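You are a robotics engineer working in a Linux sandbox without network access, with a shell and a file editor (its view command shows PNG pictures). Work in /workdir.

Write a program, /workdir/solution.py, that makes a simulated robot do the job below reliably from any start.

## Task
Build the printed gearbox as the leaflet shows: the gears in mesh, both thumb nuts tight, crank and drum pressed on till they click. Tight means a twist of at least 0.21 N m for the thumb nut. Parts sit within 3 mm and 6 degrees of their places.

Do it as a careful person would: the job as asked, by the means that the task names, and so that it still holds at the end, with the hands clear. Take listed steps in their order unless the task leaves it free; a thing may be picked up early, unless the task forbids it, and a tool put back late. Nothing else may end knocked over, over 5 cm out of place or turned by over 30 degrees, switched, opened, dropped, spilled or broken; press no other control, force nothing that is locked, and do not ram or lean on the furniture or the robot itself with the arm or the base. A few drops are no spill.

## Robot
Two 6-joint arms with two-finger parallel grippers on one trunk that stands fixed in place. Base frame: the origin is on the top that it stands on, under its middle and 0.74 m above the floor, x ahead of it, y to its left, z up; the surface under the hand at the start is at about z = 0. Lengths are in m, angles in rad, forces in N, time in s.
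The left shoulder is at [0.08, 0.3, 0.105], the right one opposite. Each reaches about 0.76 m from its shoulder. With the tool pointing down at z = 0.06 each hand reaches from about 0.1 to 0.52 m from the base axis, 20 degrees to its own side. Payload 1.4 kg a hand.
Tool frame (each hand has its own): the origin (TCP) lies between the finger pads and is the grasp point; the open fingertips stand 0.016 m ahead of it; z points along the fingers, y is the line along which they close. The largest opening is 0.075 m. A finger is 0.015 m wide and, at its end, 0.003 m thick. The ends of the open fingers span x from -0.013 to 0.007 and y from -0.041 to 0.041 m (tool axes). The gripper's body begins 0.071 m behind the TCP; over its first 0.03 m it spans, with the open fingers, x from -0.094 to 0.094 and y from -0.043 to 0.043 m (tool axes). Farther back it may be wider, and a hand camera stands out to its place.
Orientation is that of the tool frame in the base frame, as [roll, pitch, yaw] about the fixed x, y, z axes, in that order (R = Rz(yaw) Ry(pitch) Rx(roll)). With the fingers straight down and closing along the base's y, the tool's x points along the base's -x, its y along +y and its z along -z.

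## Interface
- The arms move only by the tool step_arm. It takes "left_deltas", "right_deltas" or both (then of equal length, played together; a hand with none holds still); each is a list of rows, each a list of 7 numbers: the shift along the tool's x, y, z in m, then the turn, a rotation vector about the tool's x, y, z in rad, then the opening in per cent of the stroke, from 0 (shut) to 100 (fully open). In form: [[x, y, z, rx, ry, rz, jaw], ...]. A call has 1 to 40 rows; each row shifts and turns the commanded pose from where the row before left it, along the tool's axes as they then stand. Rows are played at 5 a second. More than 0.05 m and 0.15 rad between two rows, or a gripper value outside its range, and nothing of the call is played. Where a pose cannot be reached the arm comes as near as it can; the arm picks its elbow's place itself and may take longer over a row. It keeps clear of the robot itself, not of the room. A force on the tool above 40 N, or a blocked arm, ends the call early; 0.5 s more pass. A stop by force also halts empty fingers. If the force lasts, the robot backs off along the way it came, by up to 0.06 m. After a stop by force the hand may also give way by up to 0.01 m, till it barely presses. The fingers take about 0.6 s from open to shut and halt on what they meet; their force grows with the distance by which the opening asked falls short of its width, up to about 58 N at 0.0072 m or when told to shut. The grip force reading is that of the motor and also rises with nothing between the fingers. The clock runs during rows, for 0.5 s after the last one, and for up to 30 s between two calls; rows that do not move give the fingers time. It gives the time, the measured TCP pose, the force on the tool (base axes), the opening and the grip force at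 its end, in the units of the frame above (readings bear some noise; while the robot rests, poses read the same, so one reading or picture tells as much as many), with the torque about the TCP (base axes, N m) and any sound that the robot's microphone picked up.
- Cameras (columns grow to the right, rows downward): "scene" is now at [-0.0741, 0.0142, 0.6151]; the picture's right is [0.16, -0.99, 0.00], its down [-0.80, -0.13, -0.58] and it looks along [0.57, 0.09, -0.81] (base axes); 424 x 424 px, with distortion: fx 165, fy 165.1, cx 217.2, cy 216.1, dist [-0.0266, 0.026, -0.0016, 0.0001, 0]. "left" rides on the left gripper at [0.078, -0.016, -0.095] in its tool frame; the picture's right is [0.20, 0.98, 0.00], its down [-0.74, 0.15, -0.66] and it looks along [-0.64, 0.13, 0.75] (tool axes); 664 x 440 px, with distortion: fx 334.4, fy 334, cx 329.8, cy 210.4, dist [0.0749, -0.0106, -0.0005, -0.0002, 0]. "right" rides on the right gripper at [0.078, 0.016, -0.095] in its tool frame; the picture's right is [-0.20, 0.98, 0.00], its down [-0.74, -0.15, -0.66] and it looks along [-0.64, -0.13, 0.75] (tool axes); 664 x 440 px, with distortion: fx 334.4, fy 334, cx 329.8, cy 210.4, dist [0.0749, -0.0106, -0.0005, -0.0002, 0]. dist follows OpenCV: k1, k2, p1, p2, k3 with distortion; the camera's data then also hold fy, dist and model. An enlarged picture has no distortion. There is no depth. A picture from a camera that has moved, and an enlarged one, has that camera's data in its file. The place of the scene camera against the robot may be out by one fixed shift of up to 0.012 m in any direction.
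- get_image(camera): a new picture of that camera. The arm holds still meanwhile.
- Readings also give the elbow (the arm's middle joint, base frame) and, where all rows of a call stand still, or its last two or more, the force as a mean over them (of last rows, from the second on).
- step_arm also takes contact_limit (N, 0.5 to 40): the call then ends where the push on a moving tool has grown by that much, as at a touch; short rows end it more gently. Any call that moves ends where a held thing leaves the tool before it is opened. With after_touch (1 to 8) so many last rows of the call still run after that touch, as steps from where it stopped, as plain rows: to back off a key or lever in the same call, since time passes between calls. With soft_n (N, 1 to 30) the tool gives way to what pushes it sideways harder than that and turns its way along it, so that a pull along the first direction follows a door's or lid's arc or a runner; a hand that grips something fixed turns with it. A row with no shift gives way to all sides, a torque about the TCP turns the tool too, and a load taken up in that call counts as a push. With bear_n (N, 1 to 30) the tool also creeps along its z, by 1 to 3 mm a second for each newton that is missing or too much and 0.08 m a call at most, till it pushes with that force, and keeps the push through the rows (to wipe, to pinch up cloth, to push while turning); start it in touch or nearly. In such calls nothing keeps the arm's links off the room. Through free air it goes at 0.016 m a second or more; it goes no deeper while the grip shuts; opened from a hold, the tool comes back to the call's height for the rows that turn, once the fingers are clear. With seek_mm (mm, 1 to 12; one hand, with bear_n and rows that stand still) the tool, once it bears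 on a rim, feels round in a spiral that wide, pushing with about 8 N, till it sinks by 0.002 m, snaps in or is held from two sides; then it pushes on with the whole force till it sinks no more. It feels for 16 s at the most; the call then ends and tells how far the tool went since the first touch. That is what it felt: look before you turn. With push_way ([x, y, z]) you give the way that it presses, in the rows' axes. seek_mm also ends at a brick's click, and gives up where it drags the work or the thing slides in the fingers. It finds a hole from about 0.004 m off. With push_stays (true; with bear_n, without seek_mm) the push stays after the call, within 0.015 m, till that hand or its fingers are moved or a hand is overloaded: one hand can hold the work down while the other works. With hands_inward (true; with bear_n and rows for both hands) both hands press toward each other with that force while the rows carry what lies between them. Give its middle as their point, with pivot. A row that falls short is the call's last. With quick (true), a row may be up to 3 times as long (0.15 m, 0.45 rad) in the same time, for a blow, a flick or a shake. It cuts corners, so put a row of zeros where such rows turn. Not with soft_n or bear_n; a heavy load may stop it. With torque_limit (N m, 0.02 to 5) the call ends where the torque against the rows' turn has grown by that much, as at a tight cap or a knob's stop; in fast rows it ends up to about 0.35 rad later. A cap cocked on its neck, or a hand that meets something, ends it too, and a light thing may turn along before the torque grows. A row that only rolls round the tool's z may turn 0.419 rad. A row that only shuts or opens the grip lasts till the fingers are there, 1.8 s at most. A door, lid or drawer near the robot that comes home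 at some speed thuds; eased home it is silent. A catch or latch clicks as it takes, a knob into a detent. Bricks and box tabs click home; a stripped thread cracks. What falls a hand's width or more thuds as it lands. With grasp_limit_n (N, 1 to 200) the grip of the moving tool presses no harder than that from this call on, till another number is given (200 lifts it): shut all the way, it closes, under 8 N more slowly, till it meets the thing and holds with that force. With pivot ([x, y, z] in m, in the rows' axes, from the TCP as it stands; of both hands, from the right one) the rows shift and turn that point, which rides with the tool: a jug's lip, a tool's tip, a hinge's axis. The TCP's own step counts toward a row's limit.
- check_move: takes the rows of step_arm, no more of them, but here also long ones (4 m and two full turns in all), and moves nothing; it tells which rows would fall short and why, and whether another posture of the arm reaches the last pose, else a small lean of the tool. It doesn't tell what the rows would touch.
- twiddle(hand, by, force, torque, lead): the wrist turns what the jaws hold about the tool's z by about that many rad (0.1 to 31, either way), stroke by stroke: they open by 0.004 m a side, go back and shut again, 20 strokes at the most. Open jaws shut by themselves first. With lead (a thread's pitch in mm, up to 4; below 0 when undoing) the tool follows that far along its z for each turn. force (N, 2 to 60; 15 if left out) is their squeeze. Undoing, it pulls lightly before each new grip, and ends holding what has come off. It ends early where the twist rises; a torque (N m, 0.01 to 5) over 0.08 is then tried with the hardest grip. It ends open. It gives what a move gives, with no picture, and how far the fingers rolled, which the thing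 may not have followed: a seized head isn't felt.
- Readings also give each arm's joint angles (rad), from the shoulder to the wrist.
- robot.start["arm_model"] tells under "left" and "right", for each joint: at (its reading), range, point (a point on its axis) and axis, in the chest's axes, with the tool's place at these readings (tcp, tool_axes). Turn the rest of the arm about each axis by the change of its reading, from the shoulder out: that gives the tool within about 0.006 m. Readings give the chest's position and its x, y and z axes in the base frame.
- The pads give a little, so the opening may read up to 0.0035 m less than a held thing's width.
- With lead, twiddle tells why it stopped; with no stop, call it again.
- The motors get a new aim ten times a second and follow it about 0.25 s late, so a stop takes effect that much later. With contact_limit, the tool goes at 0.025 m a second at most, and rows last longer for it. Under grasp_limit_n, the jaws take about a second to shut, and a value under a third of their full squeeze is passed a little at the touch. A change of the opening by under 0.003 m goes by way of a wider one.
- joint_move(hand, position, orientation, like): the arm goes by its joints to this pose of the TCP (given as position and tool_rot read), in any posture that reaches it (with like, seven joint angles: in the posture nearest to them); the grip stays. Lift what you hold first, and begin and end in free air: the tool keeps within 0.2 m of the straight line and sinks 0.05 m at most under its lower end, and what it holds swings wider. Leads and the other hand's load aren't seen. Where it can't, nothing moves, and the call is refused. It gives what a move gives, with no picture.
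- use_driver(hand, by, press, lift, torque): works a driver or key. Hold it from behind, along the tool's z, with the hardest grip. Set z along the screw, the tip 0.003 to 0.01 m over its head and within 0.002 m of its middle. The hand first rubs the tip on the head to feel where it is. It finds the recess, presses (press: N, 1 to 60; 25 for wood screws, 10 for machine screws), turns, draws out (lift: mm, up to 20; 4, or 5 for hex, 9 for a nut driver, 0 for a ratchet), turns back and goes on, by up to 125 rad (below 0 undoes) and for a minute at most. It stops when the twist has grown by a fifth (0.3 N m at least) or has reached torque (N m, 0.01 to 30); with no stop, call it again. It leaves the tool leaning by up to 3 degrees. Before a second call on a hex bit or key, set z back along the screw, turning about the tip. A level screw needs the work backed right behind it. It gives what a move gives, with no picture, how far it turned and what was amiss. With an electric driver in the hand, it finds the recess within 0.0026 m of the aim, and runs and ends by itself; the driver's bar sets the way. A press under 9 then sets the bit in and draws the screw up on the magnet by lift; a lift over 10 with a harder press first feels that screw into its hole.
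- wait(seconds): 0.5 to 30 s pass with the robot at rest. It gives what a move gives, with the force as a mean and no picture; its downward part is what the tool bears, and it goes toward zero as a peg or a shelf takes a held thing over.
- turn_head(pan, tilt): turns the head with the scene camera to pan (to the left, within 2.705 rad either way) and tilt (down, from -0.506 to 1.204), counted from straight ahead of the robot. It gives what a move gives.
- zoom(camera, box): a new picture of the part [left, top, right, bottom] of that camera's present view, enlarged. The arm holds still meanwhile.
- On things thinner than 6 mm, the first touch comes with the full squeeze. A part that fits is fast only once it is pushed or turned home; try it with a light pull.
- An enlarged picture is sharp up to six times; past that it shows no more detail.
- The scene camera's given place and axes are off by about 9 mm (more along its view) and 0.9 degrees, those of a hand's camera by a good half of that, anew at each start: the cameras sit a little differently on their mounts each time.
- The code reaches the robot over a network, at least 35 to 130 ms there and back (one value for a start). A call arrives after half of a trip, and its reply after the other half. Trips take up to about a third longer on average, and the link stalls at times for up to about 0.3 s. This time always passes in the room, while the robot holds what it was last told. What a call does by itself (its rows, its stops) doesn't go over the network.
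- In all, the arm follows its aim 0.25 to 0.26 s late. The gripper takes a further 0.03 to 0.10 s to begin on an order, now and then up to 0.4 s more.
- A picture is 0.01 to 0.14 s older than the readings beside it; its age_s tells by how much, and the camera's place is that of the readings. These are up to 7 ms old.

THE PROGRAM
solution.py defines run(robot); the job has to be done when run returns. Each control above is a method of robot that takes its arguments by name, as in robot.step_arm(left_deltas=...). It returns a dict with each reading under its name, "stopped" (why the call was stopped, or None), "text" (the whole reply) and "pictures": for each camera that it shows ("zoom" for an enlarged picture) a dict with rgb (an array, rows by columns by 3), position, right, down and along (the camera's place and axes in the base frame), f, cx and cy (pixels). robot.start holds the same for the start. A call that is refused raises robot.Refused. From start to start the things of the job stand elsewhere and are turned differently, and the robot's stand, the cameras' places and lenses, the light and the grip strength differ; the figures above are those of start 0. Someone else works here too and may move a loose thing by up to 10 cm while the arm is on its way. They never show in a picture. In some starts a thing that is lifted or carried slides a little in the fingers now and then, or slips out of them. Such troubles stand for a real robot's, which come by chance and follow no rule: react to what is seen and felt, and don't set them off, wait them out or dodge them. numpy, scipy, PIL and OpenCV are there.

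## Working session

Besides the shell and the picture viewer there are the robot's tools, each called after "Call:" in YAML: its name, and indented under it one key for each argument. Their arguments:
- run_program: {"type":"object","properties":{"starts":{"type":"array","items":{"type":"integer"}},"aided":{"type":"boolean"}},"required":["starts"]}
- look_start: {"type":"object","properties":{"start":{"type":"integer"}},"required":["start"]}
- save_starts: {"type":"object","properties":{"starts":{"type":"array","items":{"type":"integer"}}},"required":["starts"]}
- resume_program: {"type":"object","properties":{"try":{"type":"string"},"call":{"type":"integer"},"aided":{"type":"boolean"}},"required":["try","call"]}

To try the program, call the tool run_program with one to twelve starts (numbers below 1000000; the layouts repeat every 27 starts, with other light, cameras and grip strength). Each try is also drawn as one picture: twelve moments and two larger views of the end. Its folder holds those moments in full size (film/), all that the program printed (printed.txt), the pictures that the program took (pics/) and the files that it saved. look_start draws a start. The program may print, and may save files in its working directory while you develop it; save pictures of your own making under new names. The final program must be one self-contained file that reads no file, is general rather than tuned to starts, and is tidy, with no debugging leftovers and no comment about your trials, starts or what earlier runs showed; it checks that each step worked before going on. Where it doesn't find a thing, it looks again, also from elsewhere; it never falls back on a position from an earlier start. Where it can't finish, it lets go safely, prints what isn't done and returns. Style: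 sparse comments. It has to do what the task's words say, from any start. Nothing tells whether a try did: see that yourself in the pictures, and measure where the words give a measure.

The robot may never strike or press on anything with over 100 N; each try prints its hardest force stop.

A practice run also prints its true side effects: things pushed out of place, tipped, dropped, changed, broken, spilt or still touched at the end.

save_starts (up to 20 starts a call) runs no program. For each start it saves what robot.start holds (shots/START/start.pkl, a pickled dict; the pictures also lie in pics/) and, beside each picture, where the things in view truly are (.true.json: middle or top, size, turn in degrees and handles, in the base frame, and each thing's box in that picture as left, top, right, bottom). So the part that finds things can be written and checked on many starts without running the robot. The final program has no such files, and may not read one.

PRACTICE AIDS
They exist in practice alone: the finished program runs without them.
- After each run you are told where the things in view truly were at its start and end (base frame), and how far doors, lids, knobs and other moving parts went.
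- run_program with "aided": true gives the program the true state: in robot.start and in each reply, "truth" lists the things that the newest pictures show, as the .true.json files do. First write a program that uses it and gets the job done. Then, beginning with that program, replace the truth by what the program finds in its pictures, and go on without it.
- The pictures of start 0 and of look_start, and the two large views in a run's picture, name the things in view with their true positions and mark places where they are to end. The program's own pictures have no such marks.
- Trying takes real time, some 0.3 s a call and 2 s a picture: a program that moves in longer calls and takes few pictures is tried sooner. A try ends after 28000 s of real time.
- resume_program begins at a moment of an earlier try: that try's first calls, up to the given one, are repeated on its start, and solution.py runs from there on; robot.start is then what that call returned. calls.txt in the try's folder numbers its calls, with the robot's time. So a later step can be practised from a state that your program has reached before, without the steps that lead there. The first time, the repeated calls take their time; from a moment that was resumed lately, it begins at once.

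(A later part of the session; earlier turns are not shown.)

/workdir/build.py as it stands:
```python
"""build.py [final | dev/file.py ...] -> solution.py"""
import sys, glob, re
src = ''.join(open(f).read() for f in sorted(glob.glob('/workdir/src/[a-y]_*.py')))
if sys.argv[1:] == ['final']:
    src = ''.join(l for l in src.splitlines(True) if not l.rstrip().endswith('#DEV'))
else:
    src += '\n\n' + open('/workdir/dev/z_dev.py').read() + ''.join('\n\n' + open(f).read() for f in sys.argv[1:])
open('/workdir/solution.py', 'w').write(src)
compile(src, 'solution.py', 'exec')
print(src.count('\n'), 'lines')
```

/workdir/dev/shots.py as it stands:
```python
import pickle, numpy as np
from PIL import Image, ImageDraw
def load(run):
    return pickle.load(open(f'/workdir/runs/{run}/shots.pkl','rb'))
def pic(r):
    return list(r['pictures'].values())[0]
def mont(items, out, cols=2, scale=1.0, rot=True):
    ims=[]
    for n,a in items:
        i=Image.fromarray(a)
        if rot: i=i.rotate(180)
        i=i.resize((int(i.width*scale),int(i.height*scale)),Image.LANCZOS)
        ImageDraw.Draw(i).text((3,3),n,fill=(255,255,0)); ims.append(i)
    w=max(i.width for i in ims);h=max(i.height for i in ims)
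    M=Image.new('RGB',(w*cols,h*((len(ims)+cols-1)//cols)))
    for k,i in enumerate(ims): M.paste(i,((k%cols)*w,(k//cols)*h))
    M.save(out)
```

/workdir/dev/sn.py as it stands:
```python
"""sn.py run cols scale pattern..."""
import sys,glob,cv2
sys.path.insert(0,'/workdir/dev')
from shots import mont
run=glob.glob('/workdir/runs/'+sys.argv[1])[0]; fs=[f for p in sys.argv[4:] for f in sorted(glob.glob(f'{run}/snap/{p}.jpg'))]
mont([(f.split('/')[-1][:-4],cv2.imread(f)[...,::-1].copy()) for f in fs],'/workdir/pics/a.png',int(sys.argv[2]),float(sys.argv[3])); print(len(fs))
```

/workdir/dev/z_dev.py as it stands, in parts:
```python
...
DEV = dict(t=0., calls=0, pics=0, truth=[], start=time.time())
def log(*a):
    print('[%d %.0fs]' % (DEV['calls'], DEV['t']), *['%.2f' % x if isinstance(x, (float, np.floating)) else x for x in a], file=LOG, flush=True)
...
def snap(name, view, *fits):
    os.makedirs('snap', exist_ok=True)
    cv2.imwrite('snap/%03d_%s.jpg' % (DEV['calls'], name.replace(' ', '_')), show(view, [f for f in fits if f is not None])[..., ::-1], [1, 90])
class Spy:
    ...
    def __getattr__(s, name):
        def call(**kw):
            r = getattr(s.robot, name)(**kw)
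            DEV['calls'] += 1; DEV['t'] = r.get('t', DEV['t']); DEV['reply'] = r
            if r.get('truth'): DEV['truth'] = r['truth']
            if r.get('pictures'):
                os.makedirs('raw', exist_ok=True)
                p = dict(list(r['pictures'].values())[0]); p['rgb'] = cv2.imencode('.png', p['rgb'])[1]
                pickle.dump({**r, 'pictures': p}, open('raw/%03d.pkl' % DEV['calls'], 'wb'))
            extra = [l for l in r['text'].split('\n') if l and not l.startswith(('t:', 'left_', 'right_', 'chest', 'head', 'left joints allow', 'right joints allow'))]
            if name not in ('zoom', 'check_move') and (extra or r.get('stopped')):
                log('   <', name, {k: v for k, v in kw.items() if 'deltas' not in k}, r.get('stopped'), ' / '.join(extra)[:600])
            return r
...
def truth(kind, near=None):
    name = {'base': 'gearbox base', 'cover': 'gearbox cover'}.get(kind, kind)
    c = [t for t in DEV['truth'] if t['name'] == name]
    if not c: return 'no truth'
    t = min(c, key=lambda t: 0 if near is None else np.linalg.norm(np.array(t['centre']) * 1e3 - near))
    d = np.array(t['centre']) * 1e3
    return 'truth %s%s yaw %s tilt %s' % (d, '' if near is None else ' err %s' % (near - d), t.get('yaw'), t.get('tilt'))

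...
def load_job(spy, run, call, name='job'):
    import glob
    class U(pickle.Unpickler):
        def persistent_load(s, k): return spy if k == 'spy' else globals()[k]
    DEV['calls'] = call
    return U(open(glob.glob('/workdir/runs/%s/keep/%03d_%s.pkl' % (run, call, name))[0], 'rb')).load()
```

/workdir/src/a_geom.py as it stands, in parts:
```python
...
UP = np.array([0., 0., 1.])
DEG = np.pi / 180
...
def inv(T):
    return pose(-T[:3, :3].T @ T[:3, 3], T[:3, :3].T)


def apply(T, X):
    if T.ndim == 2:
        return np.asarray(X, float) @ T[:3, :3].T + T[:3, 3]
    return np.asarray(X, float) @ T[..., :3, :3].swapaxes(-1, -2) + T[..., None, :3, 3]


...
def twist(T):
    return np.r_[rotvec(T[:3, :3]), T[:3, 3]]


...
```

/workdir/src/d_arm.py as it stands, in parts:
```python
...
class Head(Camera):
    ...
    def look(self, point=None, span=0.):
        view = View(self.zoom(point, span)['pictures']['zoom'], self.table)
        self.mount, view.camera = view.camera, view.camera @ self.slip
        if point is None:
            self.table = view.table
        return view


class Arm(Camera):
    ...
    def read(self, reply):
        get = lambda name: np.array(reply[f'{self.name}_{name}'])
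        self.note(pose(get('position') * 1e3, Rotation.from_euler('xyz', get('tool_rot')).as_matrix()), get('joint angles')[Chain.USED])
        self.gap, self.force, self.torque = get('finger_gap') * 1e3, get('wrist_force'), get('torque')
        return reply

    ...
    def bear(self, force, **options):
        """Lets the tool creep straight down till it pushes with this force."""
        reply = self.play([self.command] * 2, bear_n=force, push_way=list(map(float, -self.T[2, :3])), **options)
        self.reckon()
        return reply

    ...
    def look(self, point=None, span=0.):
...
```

```bash
cd /workdir; cat runs/024*/log.txt | cut -c1-250
```

```text
[324 0s] STEP cover None left cost 1.04 tilt 8.00 (461.8 68.9 0.0 yaw 87.0 lean 0.0)
[325 0s]   check 15 right hand would fall short: row 12, 13, 14 (row 12: joint 4 at its end (1 is at the shoulder); short by 0.02 m and 0.052 rad; no clear posture reaches the last pose from here; it does with the tool t
[325 0s]   travel right stops 2 lack 0.00
[326 440s]    < step_arm {} None right hand out of reach, approached as far as the arm can: row 12 (row 12: joint 4 at its end (1 is at the shoulder); short by 0.012 m and 0.035 rad) / stops so far: 2, the hardest at 47 N
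[326 440s] TROUBLE Stopped('out of reach')
[326 440s] STEP cover None left cost 1.04 tilt 8.00 (461.8 68.9 0.0 yaw 87.0 lean 0.0)
[327 440s]    < joint_move {'hand': 'right', 'position': [0.2518, -0.3867, 0.3805], 'like': [-0.12082894974998466, -0.36137026853060983, 0.0, 1.160629943673568, 1.5211712549733416, 2.0667298801308855, 0.4339158864456559], 'orientation': [3.1190000000
[328 440s]   travel right stops 2 lack 0.00
[329 443s]    < step_arm {} None stops so far: 2, the hardest at 47 N
[330 443s]   check 21 left hand would fall short: row 5, 6, 7, 8, 9, 10, 11, 12, 13, 14 (row 5: joint 4 at its end (1 is at the shoulder); short by 0.011 m and 0.052 rad; no clear posture reaches the last pose from here)
[330 443s]   travel left stops 2 lack 0.00
[331 446s]    < step_arm {} None left hand out of reach, approached as far as the arm can: row 7 (row 7: joint 4 at its end (1 is at the shoulder); short by 0.023 m and 0.105 rad) / stops so far: 2, the hardest at 47 N
[331 446s] TROUBLE Stopped('out of reach')
[331 446s] STEP cover None left cost 1.04 tilt 8.00 (461.8 68.9 0.0 yaw 87.0 lean 0.0)
[332 446s]    < joint_move {'hand': 'left', 'position': [0.19029999999999997, -0.1688, 0.0932], 'like': [1.2447573326878505, 1.0220790481929296, 0.0, 0.4115039514719553, 1.512396706686149, 1.5013147800408533, 0.3493392944102043], 'orientation': [-3.0
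[333 446s]   travel left stops 3 lack 0.00
[334 452s]    < step_arm {} None stops so far: 2, the hardest at 47 N
[335 452s]   sight cover score 0.78 share 0.92 moved [-1.6  9.  -3.7] (460.1 77.9 -3.7 yaw 88.3 lean 0.3) truth [456.  61.   4.] err [ 4.1 16.8 -3.7] yaw -94.0 tilt 0
[336 455s]    < step_arm {} None stops so far: 2, the hardest at 47 N
[337 455s]   sight cover score 0.79 share 0.90 moved [-0.7  2.  -0.3] (460.1 79.5 -3.2 yaw 88.6 lean 0.4) truth [456.  61.   4.] err [ 4.1 18.5 -3.2] yaw -94.0 tilt 0
[338 457s]    < step_arm {} None stops so far: 2, the hardest at 47 N
[339 458s]    < step_arm {} None stops so far: 2, the hardest at 47 N
[340 460s]    < step_arm {} None stops so far: 2, the hardest at 47 N
[341 461s]    < step_arm {} None stops so far: 2, the hardest at 47 N
[342 462s]    < step_arm {} None stops so far: 2, the hardest at 47 N
[342 462s]   grasp miss [0.3 0.1 0.1]
[343 463s]    < step_arm {} None stops so far: 2, the hardest at 47 N
[343 463s]   gap 55.00 of 56
[344 465s]    < step_arm {} None stops so far: 2, the hardest at 47 N
[345 465s]   travel left stops 2 lack 0.00
[346 468s]    < step_arm {} None stops so far: 2, the hardest at 47 N
[347 468s]   held cover share 0.85 n 129 support 0.59 moved [-0.5 -0.2 -0.1 -1.5 -0.6 -0.8] sd [0.6 0.1 0.1 0.2 0.1 0.2] truth [272.  59.  79.] err [5.9 4.8 3.2] yaw -89.0 tilt 1
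[348 468s]   base left sigma [0.4 0.4 0.5 2.2 1.8 1.4] share 1.00 support 0.50 n 67 miss [ 0.1 -0.4  0.4  3.3  1.4  2.1]
[349 472s]    < step_arm {} None stops so far: 2, the hardest at 47 N
[349 472s]   first [ 0.7 -0.8 28.8] [-0.1  0.1  0.3]
[350 473s]    < step_arm {} None stops so far: 2, the hardest at 47 N
[350 473s]   over [-0.4  0.4 23.8] [ 0.   0.2 -0.1]
[351 474s]    < step_arm {} None stops so far: 2, the hardest at 47 N
[351 474s]   lower 18.00 [-1.2  0.2 18.2] F [ 0.3 -0.8  2.1]
[352 475s]    < step_arm {} None stops so far: 2, the hardest at 47 N
[352 475s]   lower 9.00 [-0.7  1.7  9.1] F [-0.9  0.4  0.2]
[353 477s]    < step_arm {} None stops so far: 2, the hardest at 47 N
[353 477s]   lower -1.50 [-1.9  1.3 -1. ] F [ 0.4  1.  -0.7]
[354 478s]    < step_arm {} None stops so far: 2, the hardest at 47 N
[355 479s]    < step_arm {} None stops so far: 2, the hardest at 47 N
[356 479s]   base left sigma [0.4 0.4 0.5 1.8 1.8 1.4] share 0.97 support 0.53 n 205 miss [ 0.4 -0.  -0.   0.9  1.1  0.2]
[356 479s]   seated cover share 0.57 off [ 0.2 -0.2 -0.   0.1  0.  -0.5] truth [333.  57.  49.] err [ 5.1 10.5  1.2] yaw -88.0 tilt 1
[356 479s] STEP thumb nut threaded 1 left cost 1.56 tilt 16.00 (242.4 -156.8 0.0 yaw 2.3 lean 0.0)
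[357 479s]   travel left stops 2 lack 0.00
[358 484s]    < step_arm {} None stops so far: 2, the hardest at 47 N
[359 484s]   sight thumb nut score 0.00 share 0.01 moved [-0.   0.1 -0. ] (242.4 -156.7 -0.0 yaw 2.4 lean 0.0) truth [ 296. -120.    7.] err [-53.6 -36.7  -0. ] yaw -1.0 tilt 0
[361 484s]   sight thumb nut score 0.95 share 0.78 moved [67.7 41.1  3.6] (310.1 -115.6 3.6 yaw 24.2 lean 1.1) truth [ 296. -120.    7.] err [14.1  4.5  3.6] yaw -1.0 tilt 0
[361 484s] TROUBLE Trouble('the thumb nut has been moved')
[361 484s] STEP thumb nut threaded 1 left cost 1.43 tilt 8.00 (309.7 -114.8 2.8 yaw 24.3 lean 0.0)
[362 484s]   travel left stops 2 lack 0.00
[363 488s]    < step_arm {} None stops so far: 2, the hardest at 47 N
[364 488s]   sight thumb nut score 0.93 share 0.86 moved [-4.6  0.5 -3. ] (305.1 -114.4 -0.2 yaw 44.0 lean 0.4) truth [ 296. -120.    7.] err [ 9.1  5.7 -0.2] yaw -1.0 tilt 0
[365 489s]    < step_arm {} None stops so far: 2, the hardest at 47 N
[366 489s]   sight thumb nut score 0.93 share 0.83 moved [ 3.  -0.3  1.2] (308.1 -114.7 1.1 yaw 44.1 lean 0.6) truth [ 296. -120.    7.] err [12.1  5.4  1.1] yaw -1.0 tilt 0
[367 491s]    < step_arm {} None stops so far: 2, the hardest at 47 N
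[368 491s]   sight thumb nut score 0.94 share 0.84 moved [-0.5  0.6 -1.2] (307.6 -114.0 -0.3 yaw 44.2 lean 0.4) truth [ 296. -120.    7.] err [11.6  6.  -0.3] yaw -1.0 tilt 0
[369 493s]    < step_arm {} None stops so far: 2, the hardest at 47 N
[370 494s]    < step_arm {} None stops so far: 2, the hardest at 47 N
[371 495s]    < step_arm {} None stops so far: 2, the hardest at 47 N
[372 497s]    < step_arm {} None stops so far: 2, the hardest at 47 N
[373 498s]    < step_arm {} None stops so far: 2, the hardest at 47 N
[373 498s]   grasp miss [-0.2  0.5 -1.3]
[374 499s]    < step_arm {} None stops so far: 2, the hardest at 47 N
[374 499s]   gap 26.40 of 28
[375 501s]    < step_arm {} None stops so far: 2, the hardest at 47 N
[376 501s]   travel left stops 2 lack 0.00
[377 504s]    < step_arm {} None stops so far: 2, the hardest at 47 N
[378 504s]   held thumb nut share 0.77 n 185 support 0.30 moved [-0.2  0.6  0.2  0.3 -0.4 -0.9] sd [0.3 0.4 0.2 0.1 0.2 0.2] truth [312. 162.  83.] err [-1.1 11.3 -0. ] yaw 26.0 tilt 1
[379 504s]   base left sigma [0.4 0.4 0.5 1.8 1.9 1.5] share 0.69 support 0.48 n 217 miss [ 0.2  0.2  0.  -1.1 -0.1 -0.9]
[380 506s]    < step_arm {} None stops so far: 2, the hardest at 47 N
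[380 506s]   first [ 0.7 -0.3 18.8] [ 0. -0. -0.]
[381 508s]    < step_arm {} None stops so far: 2, the hardest at 47 N
[381 508s]   over [-0.2  0.2 14.6] [ 0.1  0.  -0.1]
[381 508s] real 476.71
```

```bash
cd /workdir; tail -2 runs/024_start7/calls.txt; ls runs/024_start7/keep
python3 - <<'E'
p='dev/z_dev.py'; s=open(p).read()
s=s.replace("'right joints allow'))]","'right joints allow', 'stops so far'))]")
open(p,'w').write(s)
E
cat > dev/x12.py <<'E'
def run(robot):
    job = load_job(Spy(robot), '024_start7', 381)
    try:
        arm, goal, lift, tip, seat = job.over
        arm = job.arms[0]; was = arm.reading; arm.read(robot.start); log('drift', twist(inv(was) @ arm.reading))
        def st(name):
            log(name, apply(arm.T, tip) - apply(goal, tip), 'q', arm.angles / DEG, 'F', arm.force, 'Tz %.2f' % arm.torque[2], 'gap', float(arm.gap), [t for t in DEV['truth'] if t['name'] in ('thumb nut', 'gearbox base')][:2].__repr__()[:0], truth('thumb nut', apply(goal, tip) + 7 * UP), truth('base'))
        arm.bear(6); st('bear')
        snap('a', arm.look())
        for k in range(4):
            r = arm.read(job.robot.twiddle(hand='left', by=6.3, force=15, torque=.25, lead=1.25)); 
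            log(r['text'].replace('\n', ' / ')[:1200] if k == 0 else '')
            snap('b', arm.look()); st('twiddle')
    except Exception:
        log(traceback.format_exc())
    log('real', time.time() - DEV['start'])
E
python3 build.py dev/x12.py
```

```text
380 506.5 s step_arm
381 507.6 s step_arm
356_job.pkl
381_job.pkl
1627 lines
```

Call:
resume_program:
  try: "024_start7"
  call: 381
  aided: true

```text
start 7: the program ran to its end; ended at 540 s after 10 calls; force stops 0; side effects: none; picture: runs/025_start7/film.png
truly, at the start (base frame, m): gearbox base middle [0.334, 0.058, 0.033], turned -88.0 degrees; pillar middle [0.164, -0.028, 0.017], turned 106.0 degrees; pillar middle [0.191, -0.132, 0.017], turned 108.0 degrees; pillar middle [0.387, -0.307, 0.017], turned -79.0 degrees; pillar middle [0.422, -0.288, 0.017], turned 174.0 degrees; short spacer middle [0.446, -0.241, 0.006], turned 68.0 degrees; short spacer middle [0.505, -0.15, 0.006], turned -2.0 degrees; long spacer middle [0.443, -0.104, 0.011], turned -162.0 degrees; double gear middle [0.215, 0.123, 0.011], turned -81.0 degrees; double gear middle [0.281, 0.256, 0.011], turned 166.0 degrees; input pinion middle [0.201, 0.048, 0.028], turned 120.0 degrees; output gear middle [0.427, 0.251, 0.017], turned -172.0 degrees; gearbox cover middle [0.456, 0.061, 0.004], turned -94.0 degrees; thumb nut middle [0.234, -0.161, 0.007], turned 0.0 degrees; thumb nut middle [0.376, -0.135, 0.007], turned -57.0 degrees; crank middle [0.357, 0.249, 0.015], turned -119.0 degrees
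truly, at the end (base frame, m): gearbox base middle [0.334, 0.058, 0.033], turned -88.0 degrees; pillar middle [0.313, 0.162, 0.029], turned 113.0 degrees; pillar middle [0.191, -0.132, 0.017], turned 108.0 degrees; pillar middle [0.387, -0.307, 0.017], turned -79.0 degrees; pillar middle [0.412, -0.248, 0.017], turned -176.0 degrees; short spacer middle [0.334, 0.077, 0.04], turned 6.0 degrees; long spacer middle [0.336, 0.001, 0.023], turned -164.0 degrees; double gear middle [0.333, 0.077, 0.023], turned -94.0 degrees; double gear middle [0.334, 0.039, 0.034], turned 94.0 degrees; input pinion middle [0.332, 0.115, 0.04], turned 104.0 degrees; output gear middle [0.336, 0.001, 0.051], turned -107.0 degrees; gearbox cover middle [0.334, 0.057, 0.049], turned -88.0 degrees; thumb nut middle [0.313, 0.162, 0.068], turned -61.0 degrees; thumb nut middle [0.376, -0.135, 0.007], turned -57.0 degrees; crank middle [0.357, 0.249, 0.015], turned -119.0 degrees; winding drum middle [0.363, 0.365, 0.009], turned 43.0 degrees
```

```bash
cd /workdir; cat runs/025*/log.txt | cut -c1-1250;  python3 dev/sn.py 025_start7 3 .66 '*'
```

```text
[381 0s] drift [-0.   0.   0.   0.5 -0.5  0.5]
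[382 509s] bear [ 0.3  0.5 12.2] q [ 31.3   4.1 105.9  58.8  90.1 -11.9] F [ 1.7 -0.6  0.6] Tz -0.01 gap 26.50  truth [315. 161.  76.] err [ -3.9  11.8 -15.6] yaw 25.0 tilt 1 truth [334.  58.  33.] yaw -88.0 tilt 0
[384 534s]    < twiddle {'hand': 'left', 'by': 6.3, 'force': 15, 'torque': 0.25, 'lead': 1.25} the grip shut on nothing fingers rolled: 1.571 / strokes: 2 / stopped: the grip shut on nothing
[384 534s] t: 533.6 / left_position: [0.3216, 0.1551, 0.0982] / left_tool_rot: [-2.91, 0.031, -2.276] / left_wrist_force: [0.5, -0.9, 0.2] / left_mean force: [-0.01, -0.12, -0.09] / left_torque: [0.0, -0.02, 0.01] / left_finger_gap: 0.0001 / left_gripper_force: 41.0 / left_joint angles: [0.339, -0.051, 0.0, 2.002, 0.962, 1.518, 1.208] / left_elbow: [0.0677, 0.2969, 0.3721] / right_position: [0.2776, -0.3054, 0.3795] / right_tool_rot: [-3.081, 1.125, -3.089] / right_wrist_force: [0.8, 0.0, -0.4] / right_mean force: [-0.03, 0.19, -0.2] / right_torque: [-0.01, 0.0, -0.01] / right_finger_gap: 0.0243 / right_gripper_force: 0.1 / right_joint angles: [-0.026, -0.613, 0.0, 1.497, 1.129, 1.56, -0.033] / right_elbow: [-0.0721, -0.2973, 0.32] / chest position: [-0.0001, -0.0001, 0.1049] / chest axes: [[1.0, 0.0, 0.0], [0.0, 1.0, 0.0], [0.0, 0.0, 1.0]] / head pan, tilt: [0.012, 1.066] / stops so far: 2, the hardest at 47 N / fingers rolled: 1.571 / strokes: 2 / stopped: the grip shut on nothing
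[385 534s] twiddle [ 8.4 -7.  13.8] q [ 19.4  -2.9 114.7  55.2  87.   69.3] F [ 0.5 -0.9  0.2] Tz 0.01 gap 0.10  truth [313. 162.  68.] err [-1.9 10.8 -7.6] yaw -61.0 tilt 0 truth [334.  58.  33.] yaw -88.0 tilt 0
[386 536s]    < twiddle {'hand': 'left', 'by': 6.3, 'force': 15, 'torque': 0.25, 'lead': 1.25} the jaws are shut, and hold nothing fingers rolled: 0.0 / strokes: 0 / stopped: the jaws are shut, and hold nothing
[386 536s] 
[387 536s] twiddle [ 8.4 -7.  13.8] q [ 19.4  -2.9 114.7  55.2  87.   69.3] F [ 0.5 -0.7  0.4] Tz -0.04 gap 0.10  truth [313. 162.  68.] err [-1.9 10.8 -7.6] yaw -61.0 tilt 0 truth [334.  58.  33.] yaw -88.0 tilt 0
[388 538s]    < twiddle {'hand': 'left', 'by': 6.3, 'force': 15, 'torque': 0.25, 'lead': 1.25} the jaws are shut, and hold nothing fingers rolled: 0.0 / strokes: 0 / stopped: the jaws are shut, and hold nothing
[388 538s] 
[389 538s] twiddle [ 8.4 -7.  13.8] q [ 19.4  -2.9 114.7  55.2  87.   69.3] F [0.8 0.3 0.2] Tz 0.01 gap 0.10  truth [313. 162.  68.] err [-1.9 10.8 -7.6] yaw -61.0 tilt 0 truth [334.  58.  33.] yaw -88.0 tilt 0
[390 540s]    < twiddle {'hand': 'left', 'by': 6.3, 'force': 15, 'torque': 0.25, 'lead': 1.25} the jaws are shut, and hold nothing fingers rolled: 0.0 / strokes: 0 / stopped: the jaws are shut, and hold nothing
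[390 540s] 
[391 540s] twiddle [ 8.4 -7.  13.8] q [ 19.4  -3.  114.7  55.2  87.   69.3] F [-0.4 -0.6 -0.8] Tz 0.03 gap 0.10  truth [313. 162.  68.] err [-1.9 10.8 -7.6] yaw -61.0 tilt 0 truth [334.  58.  33.] yaw -88.0 tilt 0
[391 540s] real 111.36
5
```

```bash
cd /workdir && ls && ls src dev && wc -l src/*
```

```text
build.py
dev
montage.py
pics
runs
shots
solution.py
src
start0
dev:
colstat.py
grid.py
kin.py
lib.py
m_arm.pkl
m_arm.py
m_arm2.py
m_base.pkl
m_base.py
m_base2.py
m_bundle.py
m_finger.py
m_parts.py
pmodels.py
shots.py
sn.py
t1.py
t2.py
t3.py
t4.py
t5.py
t6.py
t7.py
t8.py
t9.py
v1.py
vis0.py
x1.py
x10.py
x11.py
x12.py
x2.py
x3.py
x4.py
x5.py
x6.py
x7.py
x8.py
x9.py
xlib.py
xlib2.py
z_dev.py

src:
a_geom.py
b_vision.py
c_parts.py
d_arm.py
e_find.py
f_room.py
g_motion.py
h_stock.py
i_job.py
  157 src/a_geom.py
  288 src/b_vision.py
   80 src/c_parts.py
  294 src/d_arm.py
  112 src/e_find.py
   96 src/f_room.py
  148 src/g_motion.py
  167 src/h_stock.py
  200 src/i_job.py
 1542 total
```

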